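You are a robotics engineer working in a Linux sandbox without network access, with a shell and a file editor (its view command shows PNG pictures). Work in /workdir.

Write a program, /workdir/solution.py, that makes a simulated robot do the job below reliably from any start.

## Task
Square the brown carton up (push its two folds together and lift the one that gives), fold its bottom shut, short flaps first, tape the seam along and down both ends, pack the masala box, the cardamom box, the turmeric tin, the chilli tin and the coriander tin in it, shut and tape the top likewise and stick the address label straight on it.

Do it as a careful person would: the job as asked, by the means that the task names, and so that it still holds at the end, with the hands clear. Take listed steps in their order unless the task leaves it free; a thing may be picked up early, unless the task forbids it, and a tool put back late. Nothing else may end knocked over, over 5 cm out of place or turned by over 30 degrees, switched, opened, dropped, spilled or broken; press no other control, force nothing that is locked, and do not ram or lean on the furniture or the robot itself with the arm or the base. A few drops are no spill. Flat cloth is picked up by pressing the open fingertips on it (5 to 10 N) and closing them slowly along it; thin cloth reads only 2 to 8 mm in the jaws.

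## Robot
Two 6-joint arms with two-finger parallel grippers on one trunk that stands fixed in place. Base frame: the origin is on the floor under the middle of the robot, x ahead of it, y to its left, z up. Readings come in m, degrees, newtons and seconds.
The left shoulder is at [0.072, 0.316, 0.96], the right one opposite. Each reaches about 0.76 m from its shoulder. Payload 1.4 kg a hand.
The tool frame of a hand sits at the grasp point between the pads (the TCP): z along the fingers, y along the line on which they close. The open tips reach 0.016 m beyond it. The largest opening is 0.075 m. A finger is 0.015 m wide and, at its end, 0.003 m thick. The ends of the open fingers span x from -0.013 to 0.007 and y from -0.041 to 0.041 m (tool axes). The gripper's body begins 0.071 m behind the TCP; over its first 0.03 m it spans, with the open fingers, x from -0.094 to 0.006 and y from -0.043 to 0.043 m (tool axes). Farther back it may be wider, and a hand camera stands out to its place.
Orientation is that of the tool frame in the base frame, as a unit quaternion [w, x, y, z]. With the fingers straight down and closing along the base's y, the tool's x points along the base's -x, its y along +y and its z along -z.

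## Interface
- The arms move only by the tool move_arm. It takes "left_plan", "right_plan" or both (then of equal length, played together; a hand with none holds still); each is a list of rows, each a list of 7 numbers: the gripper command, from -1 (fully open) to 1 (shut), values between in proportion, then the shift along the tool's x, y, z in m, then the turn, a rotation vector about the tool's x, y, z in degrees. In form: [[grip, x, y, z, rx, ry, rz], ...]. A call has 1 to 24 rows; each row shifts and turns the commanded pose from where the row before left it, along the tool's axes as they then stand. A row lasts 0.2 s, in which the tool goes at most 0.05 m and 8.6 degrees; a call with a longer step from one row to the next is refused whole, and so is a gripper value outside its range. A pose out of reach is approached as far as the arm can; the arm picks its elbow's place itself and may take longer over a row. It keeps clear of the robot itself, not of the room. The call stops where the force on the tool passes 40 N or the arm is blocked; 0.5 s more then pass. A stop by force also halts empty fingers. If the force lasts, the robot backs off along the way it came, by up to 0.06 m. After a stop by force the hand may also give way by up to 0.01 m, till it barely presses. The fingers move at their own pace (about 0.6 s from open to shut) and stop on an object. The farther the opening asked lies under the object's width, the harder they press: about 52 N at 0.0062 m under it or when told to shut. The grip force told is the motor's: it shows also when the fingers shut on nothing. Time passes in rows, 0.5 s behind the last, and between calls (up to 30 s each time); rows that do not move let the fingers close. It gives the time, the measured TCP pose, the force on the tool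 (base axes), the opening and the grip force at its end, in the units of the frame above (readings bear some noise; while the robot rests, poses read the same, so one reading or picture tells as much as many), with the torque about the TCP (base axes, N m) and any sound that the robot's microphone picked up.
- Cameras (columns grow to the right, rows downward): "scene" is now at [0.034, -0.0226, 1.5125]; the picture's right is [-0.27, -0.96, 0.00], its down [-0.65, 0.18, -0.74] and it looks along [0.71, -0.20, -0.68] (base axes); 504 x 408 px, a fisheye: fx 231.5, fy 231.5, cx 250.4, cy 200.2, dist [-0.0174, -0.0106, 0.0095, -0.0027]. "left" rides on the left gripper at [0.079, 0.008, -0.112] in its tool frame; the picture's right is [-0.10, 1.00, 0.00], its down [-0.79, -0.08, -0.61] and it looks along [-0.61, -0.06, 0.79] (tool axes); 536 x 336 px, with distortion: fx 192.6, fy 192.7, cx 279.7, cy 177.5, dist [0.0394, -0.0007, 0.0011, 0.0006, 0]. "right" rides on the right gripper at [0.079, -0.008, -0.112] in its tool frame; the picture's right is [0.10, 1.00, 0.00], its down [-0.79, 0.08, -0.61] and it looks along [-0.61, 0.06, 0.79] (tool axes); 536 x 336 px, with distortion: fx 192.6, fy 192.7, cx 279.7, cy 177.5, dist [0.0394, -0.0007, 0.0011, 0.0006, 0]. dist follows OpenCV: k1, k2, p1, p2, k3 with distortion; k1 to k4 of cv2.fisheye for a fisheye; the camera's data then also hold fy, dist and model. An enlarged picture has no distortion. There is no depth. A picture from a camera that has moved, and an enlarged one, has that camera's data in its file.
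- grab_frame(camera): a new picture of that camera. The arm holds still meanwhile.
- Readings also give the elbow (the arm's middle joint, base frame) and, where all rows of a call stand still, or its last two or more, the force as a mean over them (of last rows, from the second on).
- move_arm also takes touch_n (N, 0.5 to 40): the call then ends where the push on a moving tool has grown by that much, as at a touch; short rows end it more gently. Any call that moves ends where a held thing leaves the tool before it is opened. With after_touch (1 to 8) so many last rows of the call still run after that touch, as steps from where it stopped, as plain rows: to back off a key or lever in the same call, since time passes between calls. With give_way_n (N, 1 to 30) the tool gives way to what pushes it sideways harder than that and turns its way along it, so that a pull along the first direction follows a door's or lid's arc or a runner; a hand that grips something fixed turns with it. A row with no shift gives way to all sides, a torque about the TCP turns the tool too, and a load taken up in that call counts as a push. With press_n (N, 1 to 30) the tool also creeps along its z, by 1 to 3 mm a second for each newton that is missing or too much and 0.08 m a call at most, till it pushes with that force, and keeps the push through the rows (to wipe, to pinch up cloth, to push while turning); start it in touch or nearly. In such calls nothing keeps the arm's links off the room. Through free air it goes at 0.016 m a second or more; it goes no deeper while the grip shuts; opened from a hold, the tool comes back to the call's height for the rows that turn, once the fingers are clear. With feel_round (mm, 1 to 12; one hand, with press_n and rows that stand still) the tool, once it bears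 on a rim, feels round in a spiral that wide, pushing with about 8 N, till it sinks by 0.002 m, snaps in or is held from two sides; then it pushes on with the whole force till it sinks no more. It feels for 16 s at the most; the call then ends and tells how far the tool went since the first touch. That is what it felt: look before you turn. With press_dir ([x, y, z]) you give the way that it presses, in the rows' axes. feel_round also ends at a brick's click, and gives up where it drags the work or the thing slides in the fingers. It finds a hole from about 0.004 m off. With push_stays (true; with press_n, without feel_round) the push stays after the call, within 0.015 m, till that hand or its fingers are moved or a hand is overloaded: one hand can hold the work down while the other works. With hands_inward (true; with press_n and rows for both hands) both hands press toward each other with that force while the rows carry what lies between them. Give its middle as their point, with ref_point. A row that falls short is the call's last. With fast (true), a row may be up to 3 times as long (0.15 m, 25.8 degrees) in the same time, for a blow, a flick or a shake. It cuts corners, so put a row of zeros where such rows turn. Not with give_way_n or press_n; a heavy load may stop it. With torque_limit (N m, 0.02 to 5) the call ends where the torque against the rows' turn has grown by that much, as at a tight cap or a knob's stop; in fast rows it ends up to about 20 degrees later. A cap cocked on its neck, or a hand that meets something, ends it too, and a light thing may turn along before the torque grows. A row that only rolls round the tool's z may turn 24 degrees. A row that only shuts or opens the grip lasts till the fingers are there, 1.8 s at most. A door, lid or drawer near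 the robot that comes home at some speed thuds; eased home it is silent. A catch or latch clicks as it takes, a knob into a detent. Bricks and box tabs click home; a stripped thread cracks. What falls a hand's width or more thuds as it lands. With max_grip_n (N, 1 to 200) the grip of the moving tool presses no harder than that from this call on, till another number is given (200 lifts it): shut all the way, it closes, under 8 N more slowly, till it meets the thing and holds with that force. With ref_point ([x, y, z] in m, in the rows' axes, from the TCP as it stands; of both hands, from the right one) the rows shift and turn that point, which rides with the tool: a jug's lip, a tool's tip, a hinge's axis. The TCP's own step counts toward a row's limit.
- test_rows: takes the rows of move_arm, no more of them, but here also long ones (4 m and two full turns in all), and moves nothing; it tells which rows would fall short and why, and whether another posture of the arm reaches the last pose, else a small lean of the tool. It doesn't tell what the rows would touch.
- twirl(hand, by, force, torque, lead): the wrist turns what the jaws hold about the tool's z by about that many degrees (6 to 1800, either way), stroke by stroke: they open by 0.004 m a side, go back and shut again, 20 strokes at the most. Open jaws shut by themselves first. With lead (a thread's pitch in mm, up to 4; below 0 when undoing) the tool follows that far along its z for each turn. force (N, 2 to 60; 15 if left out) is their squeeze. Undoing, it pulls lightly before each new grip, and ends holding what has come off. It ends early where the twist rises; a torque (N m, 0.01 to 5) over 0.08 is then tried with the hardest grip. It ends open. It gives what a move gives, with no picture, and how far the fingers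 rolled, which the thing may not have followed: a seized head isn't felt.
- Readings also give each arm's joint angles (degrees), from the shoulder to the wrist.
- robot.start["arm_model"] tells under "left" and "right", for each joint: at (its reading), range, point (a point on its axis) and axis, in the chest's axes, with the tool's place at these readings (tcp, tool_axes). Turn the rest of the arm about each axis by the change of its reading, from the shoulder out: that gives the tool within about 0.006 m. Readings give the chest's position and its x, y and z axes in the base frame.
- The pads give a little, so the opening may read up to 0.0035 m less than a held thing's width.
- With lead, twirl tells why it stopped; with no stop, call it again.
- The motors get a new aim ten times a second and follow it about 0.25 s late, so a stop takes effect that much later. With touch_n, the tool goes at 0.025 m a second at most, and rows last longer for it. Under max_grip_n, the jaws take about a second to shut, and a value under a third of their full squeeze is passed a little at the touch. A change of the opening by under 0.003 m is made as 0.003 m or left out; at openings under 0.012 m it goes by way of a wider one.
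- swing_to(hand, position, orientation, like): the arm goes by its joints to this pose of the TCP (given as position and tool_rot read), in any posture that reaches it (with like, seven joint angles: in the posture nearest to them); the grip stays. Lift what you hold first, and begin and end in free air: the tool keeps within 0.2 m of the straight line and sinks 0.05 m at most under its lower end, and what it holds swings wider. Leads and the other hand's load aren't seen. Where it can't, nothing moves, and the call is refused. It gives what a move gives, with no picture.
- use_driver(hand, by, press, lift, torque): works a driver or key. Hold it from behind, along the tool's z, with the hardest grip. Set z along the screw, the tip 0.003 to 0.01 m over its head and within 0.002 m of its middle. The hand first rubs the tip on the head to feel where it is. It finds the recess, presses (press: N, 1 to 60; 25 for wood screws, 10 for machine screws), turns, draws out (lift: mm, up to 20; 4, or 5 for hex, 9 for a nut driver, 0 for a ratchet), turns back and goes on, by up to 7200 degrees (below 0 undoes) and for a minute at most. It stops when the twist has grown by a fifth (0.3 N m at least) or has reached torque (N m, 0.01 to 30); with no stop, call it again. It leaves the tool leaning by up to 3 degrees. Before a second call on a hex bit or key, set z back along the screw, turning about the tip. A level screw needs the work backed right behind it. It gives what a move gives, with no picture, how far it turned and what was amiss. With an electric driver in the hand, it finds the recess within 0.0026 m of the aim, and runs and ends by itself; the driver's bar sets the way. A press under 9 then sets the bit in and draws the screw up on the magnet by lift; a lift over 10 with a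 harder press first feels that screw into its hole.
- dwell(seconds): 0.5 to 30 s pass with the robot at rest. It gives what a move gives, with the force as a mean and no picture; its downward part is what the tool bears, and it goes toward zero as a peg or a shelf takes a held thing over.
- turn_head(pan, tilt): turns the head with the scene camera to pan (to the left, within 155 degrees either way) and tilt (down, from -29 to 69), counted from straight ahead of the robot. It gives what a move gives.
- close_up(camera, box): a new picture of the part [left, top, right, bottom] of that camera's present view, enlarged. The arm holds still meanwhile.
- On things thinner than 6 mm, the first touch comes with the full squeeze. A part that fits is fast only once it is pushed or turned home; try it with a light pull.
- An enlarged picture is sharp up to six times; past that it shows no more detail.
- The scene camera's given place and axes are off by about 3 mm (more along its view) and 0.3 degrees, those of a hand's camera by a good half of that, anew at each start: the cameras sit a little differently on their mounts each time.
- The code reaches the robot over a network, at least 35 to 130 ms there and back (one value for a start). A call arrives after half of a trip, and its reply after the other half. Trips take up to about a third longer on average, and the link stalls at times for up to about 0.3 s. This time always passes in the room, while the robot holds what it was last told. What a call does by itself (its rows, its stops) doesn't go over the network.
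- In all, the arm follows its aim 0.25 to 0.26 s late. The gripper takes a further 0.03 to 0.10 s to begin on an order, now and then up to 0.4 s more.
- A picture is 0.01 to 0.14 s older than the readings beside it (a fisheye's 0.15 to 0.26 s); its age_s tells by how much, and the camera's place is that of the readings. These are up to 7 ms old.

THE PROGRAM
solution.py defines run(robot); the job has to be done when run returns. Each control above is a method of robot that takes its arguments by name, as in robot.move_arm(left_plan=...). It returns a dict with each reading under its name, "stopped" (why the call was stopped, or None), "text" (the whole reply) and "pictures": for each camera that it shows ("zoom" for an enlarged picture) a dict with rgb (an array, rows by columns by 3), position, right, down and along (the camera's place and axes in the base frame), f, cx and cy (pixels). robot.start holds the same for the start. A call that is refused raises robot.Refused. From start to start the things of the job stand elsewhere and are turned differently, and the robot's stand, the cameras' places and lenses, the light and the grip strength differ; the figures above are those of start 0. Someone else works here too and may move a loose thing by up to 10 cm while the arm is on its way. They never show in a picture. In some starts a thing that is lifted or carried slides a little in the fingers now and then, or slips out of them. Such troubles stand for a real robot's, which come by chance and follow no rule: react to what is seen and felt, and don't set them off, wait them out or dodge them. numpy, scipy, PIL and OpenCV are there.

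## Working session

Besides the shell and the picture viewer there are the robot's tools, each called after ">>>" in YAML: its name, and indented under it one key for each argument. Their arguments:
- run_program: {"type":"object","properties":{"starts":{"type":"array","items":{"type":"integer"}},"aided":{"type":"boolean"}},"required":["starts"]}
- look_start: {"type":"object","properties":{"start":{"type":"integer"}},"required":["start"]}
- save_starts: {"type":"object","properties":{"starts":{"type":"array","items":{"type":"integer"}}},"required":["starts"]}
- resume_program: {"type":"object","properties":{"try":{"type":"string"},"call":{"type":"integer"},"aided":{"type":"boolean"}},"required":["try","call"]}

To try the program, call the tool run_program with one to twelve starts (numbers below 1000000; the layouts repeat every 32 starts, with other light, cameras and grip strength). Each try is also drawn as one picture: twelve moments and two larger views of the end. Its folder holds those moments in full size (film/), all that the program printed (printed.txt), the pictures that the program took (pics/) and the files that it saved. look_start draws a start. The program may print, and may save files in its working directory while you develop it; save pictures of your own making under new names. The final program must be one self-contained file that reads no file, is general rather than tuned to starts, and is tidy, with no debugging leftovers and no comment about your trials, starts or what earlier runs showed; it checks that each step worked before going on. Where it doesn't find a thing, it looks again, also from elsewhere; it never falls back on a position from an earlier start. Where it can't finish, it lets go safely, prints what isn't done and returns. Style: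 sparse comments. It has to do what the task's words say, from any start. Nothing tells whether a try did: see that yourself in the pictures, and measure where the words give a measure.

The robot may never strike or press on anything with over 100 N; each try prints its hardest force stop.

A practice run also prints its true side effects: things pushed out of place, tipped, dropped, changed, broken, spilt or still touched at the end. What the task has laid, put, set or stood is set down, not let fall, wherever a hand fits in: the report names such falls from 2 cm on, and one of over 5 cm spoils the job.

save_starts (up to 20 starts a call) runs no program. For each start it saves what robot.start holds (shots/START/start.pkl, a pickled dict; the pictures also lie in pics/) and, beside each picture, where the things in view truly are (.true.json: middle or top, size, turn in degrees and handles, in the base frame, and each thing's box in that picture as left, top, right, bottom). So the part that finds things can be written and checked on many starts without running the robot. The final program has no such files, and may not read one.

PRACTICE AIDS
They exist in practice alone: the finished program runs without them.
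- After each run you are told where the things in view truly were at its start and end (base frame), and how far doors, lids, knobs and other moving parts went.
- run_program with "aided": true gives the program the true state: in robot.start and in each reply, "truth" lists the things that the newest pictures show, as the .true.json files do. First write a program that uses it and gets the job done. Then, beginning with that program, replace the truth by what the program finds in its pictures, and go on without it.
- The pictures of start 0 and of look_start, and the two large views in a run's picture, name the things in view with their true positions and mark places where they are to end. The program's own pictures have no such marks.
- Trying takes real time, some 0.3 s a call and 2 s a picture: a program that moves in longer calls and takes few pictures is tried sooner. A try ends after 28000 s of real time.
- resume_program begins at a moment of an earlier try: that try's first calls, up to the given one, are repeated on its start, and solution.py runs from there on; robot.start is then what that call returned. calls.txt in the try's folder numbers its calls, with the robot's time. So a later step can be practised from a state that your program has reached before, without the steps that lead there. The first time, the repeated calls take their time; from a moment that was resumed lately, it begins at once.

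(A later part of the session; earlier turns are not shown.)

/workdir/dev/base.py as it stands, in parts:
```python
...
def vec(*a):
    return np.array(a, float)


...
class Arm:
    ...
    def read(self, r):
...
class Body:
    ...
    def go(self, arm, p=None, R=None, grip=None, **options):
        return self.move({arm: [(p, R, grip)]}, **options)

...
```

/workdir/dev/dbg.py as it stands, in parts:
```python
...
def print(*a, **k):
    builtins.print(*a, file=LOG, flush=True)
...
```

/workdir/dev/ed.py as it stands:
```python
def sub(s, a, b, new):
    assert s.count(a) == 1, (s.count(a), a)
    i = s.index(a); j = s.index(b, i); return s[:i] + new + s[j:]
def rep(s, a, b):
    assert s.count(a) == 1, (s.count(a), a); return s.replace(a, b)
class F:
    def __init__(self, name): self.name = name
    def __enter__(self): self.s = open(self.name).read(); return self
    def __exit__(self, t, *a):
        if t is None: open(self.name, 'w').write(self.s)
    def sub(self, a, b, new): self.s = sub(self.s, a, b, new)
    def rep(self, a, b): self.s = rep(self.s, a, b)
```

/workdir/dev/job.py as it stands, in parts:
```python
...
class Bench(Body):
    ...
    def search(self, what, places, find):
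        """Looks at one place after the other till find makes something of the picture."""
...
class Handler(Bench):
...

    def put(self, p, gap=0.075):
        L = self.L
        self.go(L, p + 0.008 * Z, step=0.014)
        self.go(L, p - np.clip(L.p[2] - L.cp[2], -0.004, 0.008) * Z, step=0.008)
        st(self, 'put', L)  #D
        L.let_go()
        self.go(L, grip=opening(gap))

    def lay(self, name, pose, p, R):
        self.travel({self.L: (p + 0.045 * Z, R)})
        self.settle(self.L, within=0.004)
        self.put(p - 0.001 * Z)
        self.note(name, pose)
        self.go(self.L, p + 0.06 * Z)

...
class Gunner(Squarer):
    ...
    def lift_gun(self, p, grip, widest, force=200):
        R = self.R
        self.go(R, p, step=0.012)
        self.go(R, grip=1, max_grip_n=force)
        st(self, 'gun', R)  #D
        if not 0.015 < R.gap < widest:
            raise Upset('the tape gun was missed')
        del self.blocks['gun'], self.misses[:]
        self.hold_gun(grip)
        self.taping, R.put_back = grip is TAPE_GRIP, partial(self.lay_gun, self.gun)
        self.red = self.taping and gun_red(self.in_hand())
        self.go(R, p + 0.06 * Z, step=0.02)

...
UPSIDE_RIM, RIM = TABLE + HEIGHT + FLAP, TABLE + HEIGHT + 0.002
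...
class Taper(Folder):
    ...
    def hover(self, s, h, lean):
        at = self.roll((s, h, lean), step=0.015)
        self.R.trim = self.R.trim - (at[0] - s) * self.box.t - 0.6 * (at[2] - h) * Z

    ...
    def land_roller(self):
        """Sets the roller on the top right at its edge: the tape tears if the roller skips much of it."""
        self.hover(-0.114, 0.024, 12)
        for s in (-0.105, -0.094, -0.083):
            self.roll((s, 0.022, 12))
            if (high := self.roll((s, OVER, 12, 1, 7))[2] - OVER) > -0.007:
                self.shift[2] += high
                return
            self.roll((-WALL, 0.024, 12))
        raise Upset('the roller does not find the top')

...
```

```bash
cd /workdir/runs; python3 - <<'EOF'
import glob,re
for d in sorted(glob.glob('13[37]_*')+glob.glob('14[08]_*')+glob.glob('150_*')):
    L=open(d+'/log.txt').read().split('\n')
    edge=[l for l in L if l.startswith('table')][0].split()[1]
    for i,l in enumerate(L):
        if l.startswith('lying'):
            post=[k for k in L[i:] if k.startswith('POSTURE')][0][8:]
            T=lambda s:(re.search(r'carton (\S+)',s) or [0,'-'])[1]
            tips=re.findall(r"'(\S+?)'",L[i-2])
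            print(d[:3],d[9:],edge,' '.join(tips),T(L[i-1]),'|',T(L[i+3]),post if post!='on end' else '')
EOF
```

```text
133 111 0.233 -3,77,4 -11,-77,-3 427,90,923/170/91 | 395,95,854/-102/93 
133 112 0.325 -2,76,1 -10,-79,-3 458,88,924/170/91 | 498,80,854/-102/93 
133 113 0.281 -3,75,1 -10,-80,-5 431,88,921/173/91 | 472,82,854/-102/93 
133 115 0.281 -5,78,5 -12,-77,-1 428,92,931/171/92 | 465,86,866/169/90 upside down
133 115 0.281 -6,77,1 -14,-78,-5 433,90,926/172/92 | 473,83,854/-101/93 
133 116 0.233 -3,77,3 -10,-76,-5 430,91,920/173/91 | 470,83,854/-102/93 
133 117 0.189 -3,75,7 -12,-78,-5 425,89,928/173/93 | 408,91,854/-101/93 
133 118 0.281 -2,77,7 -11,-76,-4 427,91,927/177/93 | 410,93,854/-101/93 
133 119 0.193 1,75,7 -11,-77,-6 426,90,929/179/94 | 419,91,854/-102/93 
133 120 0.193 -7,78,6 -10,-76,1 429,91,923/168/89 | 470,84,866/169/90 upside down
133 120 0.193 -5,77,8 -11,-77,0 428,90,924/171/91 | 469,82,854/-101/93 
137 121 0.281 -4,77,6 -8,-78,-3 427,90,924/173/92 | 469,82,854/-102/93 
137 122 0.233 -2,77,4 -6,-77,-2 426,91,919/170/91 | 468,83,854/-102/93 
137 123 0.233 2,75,3 -10,-79,-4 428,88,920/172/91 | 470,79,854/-102/93 
137 125 0.193 -7,79,2 -9,-75,-2 429,92,923/169/90 | 468,82,854/-101/93 
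137 127 0.281 -4,77,4 -10,-77,-3 429,90,924/172/91 | 469,82,854/-102/93 
137 128 0.329 -4,76,9 -11,-77,-3 455,91,927/176/93 | 496,83,854/-100/92 
137 129 0.233 -4,76,7 -12,-77,-3 427,90,926/175/93 | 471,81,854/-100/93 
137 131 0.277 -5,77,9 -11,-78,-3 427,91,924/173/93 | 419,91,854/-101/93 
137 132 0.233 -4,77,4 -9,-79,-5 426,89,922/172/91 | 470,81,854/-102/93 
137 133 0.281 -4,76,4 -11,-78,-5 428,89,923/173/92 | 469,79,854/-102/93 
140 134 0.193 -3,77,9 -13,-76,-2 430,90,935/173/93 | 472,81,854/-101/93 
140 135 0.233 -3,77,3 -10,-77,-4 432,90,925/174/92 | 473,81,854/-101/93 
140 136 0.233 -6,79,4 -9,-76,-2 427,91,921/168/90 | 466,83,854/-101/93 
140 137 0.193 -2,78,-2 -10,-76,0 430,90,917/166/89 | 470,82,854/-102/93 
140 139 0.233 -4,78,3 -9,-75,0 427,91,923/168/90 | 467,84,854/-102/93 
140 140 0.281 -1,77,1 -10,-77,-4 430,90,918/172/91 | 470,83,854/-102/93 
140 141 0.329 -4,77,7 -11,-78,-3 458,89,922/174/92 | 497,81,854/-101/93 
140 149 0.193 -6,77,8 -10,-77,-2 426,90,926/171/91 | 629,46,856/-5/92 upright
140 152 0.193 -1,76,5 -10,-78,-5 429,89,926/175/93 | 470,80,854/-102/93 
140 158 0.193 -5,78,6 -11,-76,-2 426,91,926/170/91 | 631,46,851/-1/91 upright
140 162 0.281 -4,76,8 -11,-76,-2 425,91,931/171/93 | 465,84,866/169/90 upside down
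140 162 0.281 -3,77,8 -10,-76,0 426,92,930/171/92 | 660,29,845/-13/92 upright
140 220 0.229 -3,76,10 -11,-78,-7 428,89,928/180/94 | 470,82,854/-101/93 
148 142 0.329 1,76,4 -9,-79,-7 457,89,926/178/93 | 499,82,854/-102/93 
148 143 0.233 -3,79,5 -11,-76,-1 427,91,921/171/91 | 466,83,854/-102/93 
148 144 0.329 -2,75,5 -9,-79,-6 459,89,927/177/93 | 500,81,854/-102/93 
148 145 0.281 -1,76,-2 -8,-79,-2 431,89,921/168/90 | 471,81,854/-102/93 
148 146 0.281 -1,80,1 -7,-75,-1 428,92,916/167/90 | 464,84,854/-102/93 
148 147 0.281 -4,76,2 -11,-78,-5 429,90,923/174/92 | 469,82,854/-101/93 
148 148 0.229 -1,77,3 -11,-77,-2 432,90,924/170/91 | 474,81,854/-102/93 
148 150 0.285 -5,76,9 -10,-79,-4 428,89,926/178/93 | 469,81,854/-102/93 
148 151 0.193 -2,78,1 -13,-76,0 429,91,930/168/90 | 468,83,866/168/90 upside down
148 151 0.193 -2,79,1 -10,-74,-4 433,91,923/172/91 | 473,84,854/-102/93 
148 153 0.281 -5,79,6 -9,-76,-1 428,92,922/170/90 | 467,84,854/-101/93 
148 173 0.333 -3,77,8 -10,-77,-3 460,91,925/174/92 | 440,94,854/-102/93 
150 154 0.233 -2,78,1 -11,-75,0 430,92,925/168/89 | 468,84,866/169/90 upside down
150 154 0.233 -1,77,2 -10,-75,-2 432,91,922/170/91 | 470,83,854/-102/93 
150 155 0.233 -8,76,4 -13,-77,-3 430,90,926/171/91 | 395,94,854/-102/93 
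150 157 0.193 -6,79,3 -10,-76,-3 430,91,924/169/90 | 404,93,854/-102/93 
150 159 0.281 -5,78,4 -12,-76,-3 431,91,924/171/91 | 472,82,854/-102/93 
150 160 0.329 -2,76,5 -9,-77,-5 457,90,922/175/92 | 496,82,854/-102/93 
150 161 0.233 -2,78,5 -8,-76,-1 425,91,920/170/91 | 470,82,854/-101/93 
150 163 0.281 -7,77,6 -11,-78,-4 430,90,924/175/93 | 469,83,854/-102/93 
150 164 0.233 -2,77,2 -10,-78,-7 430,89,919/174/92 | 470,82,854/-102/93 
150 165 0.281 -4,79,1 -8,-75,3 424,92,908/165/88 | 472,82,854/-102/92 
150 166 0.193 -1,74,2 -11,-79,-8 431,87,926/176/93 | 476,79,854/-102/93 
150 194 0.281 -4,76,8 -10,-77,-4 426,90,928/174/93 | 404,92,854/-102/93 
```

```bash
cd /workdir/runs; for d in 148_start144 148_start173 150_start160; do echo $d; awk '/== shut_bottom/{f=1} f{print} /AGAIN the seam/{if(f)exit}' $d/log.txt | grep "^roll\|^taped\|^raised\|snap\|^sight" | sed 's/ err [^ ]*//' | grep -v "^roll -60\|^roll -150" | tr -s ' ' | cut -c1-110 | (head -12; echo ..; tail -2); done
```

```text
148_start144
sight 2,-1,-2 0.99 true -57,-156,-124
raised [0. 0.]
roll -124,-40 0 9 -1 at -112,6,-38 F -14,3,-1 true -122,3,-40 rip
roll -124,-28 0 9 -1 at -108,4,-29 F -9,1,-6 true -121,1,-30 
roll -124,-8 0 1 -1 at -127,2,-5 F -3,1,-4 true -120,2,-8 rip
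roll -124,22 5 0 -1 at -128,7,29 F -1,0,-7 true -121,7,25 
roll -114,24 12 at -112,-5,26 F -5,5,-1 true -103,-5,22 
roll -105,22 12 at -107,-3,23 F -5,5,-1 true -99,-3,19 
 [t=649.8] heard: snap, rip
roll -105,12 12 1 7 at -98,-6,11 F -1,0,5 true -91,-7,12 snap, rip
roll -50,12 15 1 7 at -47,0,12 F -3,4,5 true -39,2,11 rip
roll 20,12 34 1 7 at 26,4,13 F -1,4,5 true 27,5,12 rip, rip
..
148_start173
sight 3,2,0 0.99 true -56,-157,-122
raised [0. 0.]
roll -124,-40 0 9 -1 at -105,5,-39 F -13,2,-1 true -125,-2,-41 rip
roll -124,-28 0 9 -1 at -101,2,-29 F -8,0,-6 true -122,-6,-32 
roll -124,-8 0 1 -1 at -119,1,-4 F -6,4,-2 true -120,3,-7 rip
roll -124,22 5 0 -1 at -128,5,30 F -1,2,-6 true -122,5,25 
roll -114,24 12 at -111,-4,27 F -4,5,-2 true -107,-2,22 
roll -105,22 12 at -106,-3,22 F -5,4,-1 true -101,-1,18 
 [t=652.0] heard: snap, rip
roll -105,12 12 1 7 at -99,-5,11 F -1,0,7 true -95,-2,11 snap, rip
roll -50,12 15 1 7 at -49,2,13 F -2,2,6 true -45,4,12 rip
roll 20,12 34 1 7 at 25,5,14 F 0,3,5 true 28,2,12 rip, rip
..
150_start160
sight 3,0,-1 0.99 true -57,-154,-123
raised [0. 0.]
roll -124,-40 0 9 -1 at -105,4,-38 F -13,2,-1 true -124,-1,-39 rip
roll -124,-28 0 9 -1 at -101,2,-29 F -8,0,-6 true -122,1,-31 
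roll -124,-8 0 1 -1 at -118,1,-5 F -6,4,-2 true -120,2,-9 
roll -124,22 5 0 -1 at -129,7,30 F 0,0,-7 true -126,8,25 
roll -114,24 12 at -114,-4,28 F -4,3,-2 true -112,-3,24 
roll -105,22 12 at -107,-2,23 F -4,5,-2 true -104,-2,17 
 [t=609.0] heard: snap, rip
roll -105,12 12 1 7 at -100,-4,11 F -2,1,8 true -94,-1,11 snap, rip
roll -50,12 15 1 7 at -49,1,12 F -3,2,7 true -45,2,11 rip
roll 20,12 34 1 7 at 25,5,13 F -1,3,6 true 27,2,11 rip, rip
..
```

```bash
cd /workdir/runs; python3 - <<'EOF'
import glob,re,numpy as np
rows=[]
for d in sorted(glob.glob('137_*')+glob.glob('14[08]_*')+glob.glob('150_*')):
    L=open(d+'/log.txt').read().split('\n'); top=0
    for i,l in enumerate(L):
        if l.startswith('== shut_top'): top=1
        if l.startswith('roll -105,12 12') and 'true' in l:
            g=lambda s,k='true':[int(v) for v in re.search(k+r' (-?\d+,-?\d+,-?\d+)',s)[1].split(',')]
            prev=lambda key:[k for k in L[:i] if k.startswith(key)][-1]
            try: rows.append((g(l)[0],g(l)[2],'snap' in l,top,g(prev('roll -105,22'))[0],g(prev('roll -114,24'))[0],g(prev('roll -124,-28'),'at')[0],g(prev('roll -124,-8'),'at')[0],g(prev('roll -124,-8'))[0], g(l,'at')[0], d))
            except Exception as e: pass
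rows.sort()
print(len(rows)); 
for top in (0,1):
    print('top' if top else 'bottom', ' '.join('%d%s%s'%(r[0],'!' if r[2] else '', 'v' if r[1]<6 else '') for r in rows if r[3]==top))
A=np.array([r[:10] for r in rows if r[1]>=6],float)
for k,n in ((6,'wall9N'),(7,'wall1N'),(9,'at')): print(n, np.corrcoef(A[:,0],A[:,k])[0,1].round(2), np.polyfit(A[:,k],A[:,0],1).round(2), A[:,k].std().round(1))
print(A[:,0].mean(), A[:,0].std(), 'true at 1N', A[:,8].mean(), A[:,8].std())
EOF
```

```text
92
bottom -118v -106 -106 -104 -104 -102 -101 -100 -100 -100 -100 -99 -99 -99 -99 -99 -99 -99 -99 -99 -98 -98 -98 -98! -98! -98 -97 -97 -97 -97 -97 -97 -97 -97 -96 -96 -96 -96 -96 -96 -95! -95 -95! -94 -94 -94 -94 -94 -94! -93 -91!
top -129v -128v -124v -114 -111 -110 -109 -109 -108 -108 -107 -107 -107 -107 -106 -106 -106 -105 -105 -105 -105 -105 -105 -105 -105 -104 -104 -104 -104 -103 -103 -103 -103 -103 -102 -102 -102 -101 -101 -101 -100
wall9N 0.23 [  0.28 -69.73] 3.8
wall1N -0.17 [  -0.33 -141.76] 2.4
at 0.39 [ 1.18 17.6 ] 1.6
-100.93181818181819 4.75489091392282 true at 1N -124.48863636363636 3.3063104889872
```

```bash
cd /workdir/dev; python3 - <<'EOF'
from ed import *
with F('job.py') as f:
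    f.rep("""        self.hover(-0.114, 0.024, 12)
        for s in (-0.105, -0.094, -0.083):
""", """        edge = np.interp(self.box.c[2], (RIM, UPSIDE_RIM), (-0.105, -0.111))
        self.hover(edge - 0.009, 0.024, 12)
        for s in edge + vec(0, 0.011, 0.022):
""")
    f.rep("""    def put(self, p, gap=0.075):
        L = self.L
        self.go(L, p + 0.008 * Z, step=0.014)
""", """    def put(self, p, gap=0.075, **options):
        L = self.L
        self.go(L, p + 0.008 * Z, step=0.014, **options)
""")
    f.rep("self.put(p - 0.001 * Z)", "self.put(p - 0.001 * Z, touch_n=24)")
    f.rep("""        self.go(R, p, step=0.012)
        self.go(R, grip=1, max_grip_n=force)""", """        self.go(R, p, step=0.012, touch_n=28)
        self.go(R, grip=1, max_grip_n=force)""")
EOF
./upto stick_label; sed -n 392,528p job.py
```

```text
class Squarer(Handler):
    """Makes a standing tube of the flat carton."""

    def flat_goal(self):
        """Where the right hand has room at the fold."""
        x = max(0.385, self.edge + 0.08)
        for y in np.arange(0, 0.16, 0.01):
            q, _ = self.R.chain.ik(vec(x + 0.01, y - 0.21, TABLE + 0.018), rot(X, -4) @ down())
            if self.room(self.R, q, 0, ignore=('table', 'carton', *GOODS))[0] > 0.016:
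                break
        return vec(x, y, 0)

    def flat_zones(self):
        goal = self.flat_goal()
        way = [self.flat + (goal - self.flat) * (min(2 * s, 1), min(2 * s, 1), s) for s in np.linspace(0, 1, 9)]
        return [*BENCH_ZONES, slab(goal, (0.15, 0.16, 0.2), (0.04, 0.25, 0)), slab(goal, (0.29, 0.49, 0.2), (0, 0.025, 0)),
                *(slab(pose, (0.28, 0.4, 0.2)) for pose in way)]

    def slide_flat(self):
        """Draws the flat carton in front of the robot, under a fingertip of each hand."""
        arms = (self.L, self.R)
        for _ in range(5):
            self.see_flat()
            off = self.flat_goal() - self.flat
            if -0.025 < off[0] < 0.015 and -0.025 < off[1] < 0.008 and abs(off[2]) < 6:
                return
            self.clear(self.flat_zones())
            by = np.clip(off[2], -42, 42)

            def tip(a, s):
                return lifted(self.flat + off * min(1.6 * s, 1), TABLE + 0.008) + yawed(by * (s - 0.5)) @ vec(-0.03, 0.095 * a.side, 0)

            def press(a, s, h=0.0, force=0.0, draw=0.0):
                push = draw * unit(tip(a, s) - tip(a, s - 0.5) + 1e-6) - force * Z
                return fingertip(a, tip(a, s) + h * Z, a.leant(tip(a, s) + 0.07 * Z, down()), push)

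            self.travel({a: press(a, 0, 0.04) for a in arms})
            self.settle(*arms, within=0.004)
            deep = self.feel({a: press(a, 0) for a in arms}, -Z)
            self.move({a: [press(a, s, -deep[a], 7, 3.5) for s in np.linspace(0, 1, 6)[1:]] for a in arms}, step=0.016, rest=1)
            st(self, 'drawn')  #D
            self.move({a: [press(a, 1, -deep[a], 3), press(a, 1, 0.05)] for a in arms}, step=0.016)
            self.rest()
        raise Failed('the flat carton could not be drawn into reach')

    def see_tube(self, near):
        self.tube = self.search('the carton', ((near[:2] + (0.02, 0.05), 85), (near[:2], 115)),
                                lambda pic: find_tube(pic.ignore(self.whole, self.drawings), near))
        s, c = sincos(self.tube[3])
        self.blocks['carton'] = [slab(self.tube, (0.253, LENGTH + WIDTH * abs(c), WIDTH * s + 0.005), (0, 0.075 - 0.075 * c, 0))]
        err(self, 'tube', self.tube)  #D

    def backstop(self, pose, force, off=0.0, h=0.0):
        """The left fingertip on the table at the fold that stays down."""
        F = yawed(pose[2])
        tip = vec(*pose[:2], self.floor + h) + F @ vec(0, 0.187 + off, 0)
        return fingertip(self.L, tip, F @ rot(X, -48) @ rot(Y, -5) @ down(), F @ vec(0, -force, -7 * (force > 0)))

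    def lift_fold(self, tilt, squeeze):
        """Pushes the folds together and raises the right one."""
        L, R, pose = self.L, self.R, self.flat
        F = yawed(pose[2])
        fold, self.floor = vec(*pose[:2], TABLE) - 0.187 * F[:, 1], TABLE

        def push(force, inward, up, lean, onto=0.0):
            tip = fold + F @ vec(0, inward, up)
            return fingertip(R, tip, R.leant(tip + 0.016 * Z, F @ rot(X, lean) @ rot(Y, -5) @ down()), F @ vec(0, force, -onto))

        def arc(angle, force):
            s, c = sincos(angle)
            return push(force, WIDTH * (1 - c), WIDTH * s - 0.004, 10)

        self.travel({L: self.backstop(pose, 0, 0.018, 0.03), R: push(0, -0.016, 0.04, 6)})
        self.settle(L, R)
        deep = self.feel({L: self.backstop(pose, 0, 0.018), R: push(0, -0.016, 0, tilt)}, -Z)
        self.floor, fold = TABLE - deep[L], fold - deep[R] * Z
        self.move({L: [self.backstop(pose, 7)], R: [push(7, 0, 0, tilt, 3)]}, step=0.006, rest=1)
        print('deep', deep.values()), st(self, 'touch')  #D
        fold = fold + F[:, 1] * ((R.tip - fold) @ F[:, 1])
        pose = pose + F[:, 1] * ((L.tip - lifted(pose, 0)) @ F[:, 1] - 0.187)
        self.move({L: [self.backstop(pose, f) for f in (14, squeeze, squeeze, squeeze)],
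                   R: [push(14, 0, 0.015, tilt), push(squeeze, 0, 0.02, tilt), push(squeeze, 0, 0.022, tilt + 6), push(squeeze, 0, 0.025, tilt + 12)]},
                  step=0.005, turn=2, rest=1, strict=False)
        st(self, 'squeezed'), tr(self, 'now', 'brown carton')  #D
        angles = (22, 38, 55, 72, 88, 72, 55, 40)
        self.move({L: [self.backstop(pose, 6)] * len(angles), R: [arc(a, 8 if k < 2 else 4) for k, a in enumerate(angles)]}, step=0.014)
        tr(self, 'now', 'brown carton')  #D
        self.move({L: [self.backstop(pose, 0, 0.015, 0.004), self.backstop(pose, 0, 0.05, 0.07)], R: [push(0, -0.01, 0.075, 10), push(0, -0.02, 0.16, 10)]}, step=0.02)

    def overbend(self, most):
        """Shears the tube past square, so that it springs back to square."""
        L, R, pose = self.L, self.R, self.tube.copy()
        F = yawed(pose[2])

        def hook(angle, h=0.0, back=0.0, push=(0, 0, 0)):
            s, c = sincos(angle)
            corner = vec(*pose[:2], TABLE) + F @ vec(0, -0.037 - WIDTH * c - back, WIDTH * s + np.interp(angle, (50, 80), (0, 0.0065)) + h)
            Rh = R.leant(corner + vec(0, 0.02, 0.02), F @ rot(X, np.interp(angle, (70, 110), (30, 20))) @ rot(Y, -10) @ down(), 3)
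            ahead, up = Rh[:, 1] @ F[:, 1], Rh[2, 1]
            upper = corner + 0.042 * (ahead + up * min(c / s, up / ahead)) * F[:, 1]
            return (*R.loaded(upper - Rh @ vec(0, 0.021, 0.016), Rh, (F @ push, corner)), opening(0.042))

        start = np.clip(pose[3], 18, 90)
        self.travel({L: self.backstop(pose, 0, 0.025, 0.03), R: hook(start, 0.035, 0.03)})
        self.settle(L, R)
        self.move({L: [self.backstop(pose, 0, 0.02, 0.002), self.backstop(pose, 0, 0, 0.002)], R: [hook(start, 0, 0.03), hook(start, 0, 0.006)]}, step=0.01)
        angles = np.linspace(start, 100, 5)[1:]
        self.move({L: [self.backstop(pose, 3)] * 4, R: [hook(a, push=(0, 3, -np.interp(a, (50, 90), (0, 10)))) for a in angles]}, step=0.014, rest=1)
        st(self, 'hooked'), tr(self, 'now', 'brown carton')  #D
        pose[:3] += F[:, 1] * np.clip((L.tip - lifted(pose, 0)) @ F[:, 1] - 0.187, 0, 0.02)
        self.move({L: [self.backstop(pose, 0, 0.04, 0.03), self.backstop(pose, 0, 0.13, 0.12)]})
        self.rest(L)
        self.move({R: [hook(a, push=(0, 1, -10)) for a in np.linspace(100, most, 5)[1:]]}, step=0.012, rest=8)
        st(self, 'over', R), tr(self, 'now', 'brown carton')  #D
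        self.move({R: [hook(120), hook(100, 0.004), hook(80, 0.01), hook(75, 0.05, 0.03)]}, step=0.016)

    def square(self):
        lifts, bends = [(-4, 23), (-8, 26), (0, 26), (-4, 29), (-4, 26)], [136, 141, 145, 145]
        while lifts and bends:
            if self.tube[3] < 15 or self.tube[3] < 45 and np.linalg.norm((self.tube[:3] - self.flat_goal()) * (1, 1, 0.003)) > 0.06:
                self.persist(self.slide_flat)
                self.clear(self.flat_zones())
                self.attempt(self.lift_fold, *lifts.pop(0))
            else:
                self.clear([slab(self.tube, (0.15, 0.16, 0.2), (0.04, 0.24, 0)), slab(self.tube, (0.29, 0.49, 0.2), (0, 0.025, 0)), *BENCH_ZONES])
                self.attempt(self.overbend, bends.pop(0))
            self.see_tube(self.tube)
            if self.tube[3] > 78:
                return
        raise Failed('the carton does not stay square')


ROLLER = vec(0.1425, -0.0505, 0.029)
CARRY_GRIP = (vec(-0.085, -0.0178, 0.026), down())
TAPE_GRIP = (vec(-0.047, -0.0178, 0.027), rot(Y, -15) @ tool(-Z, X))
LIGHT_SQUEEZE = 10
```

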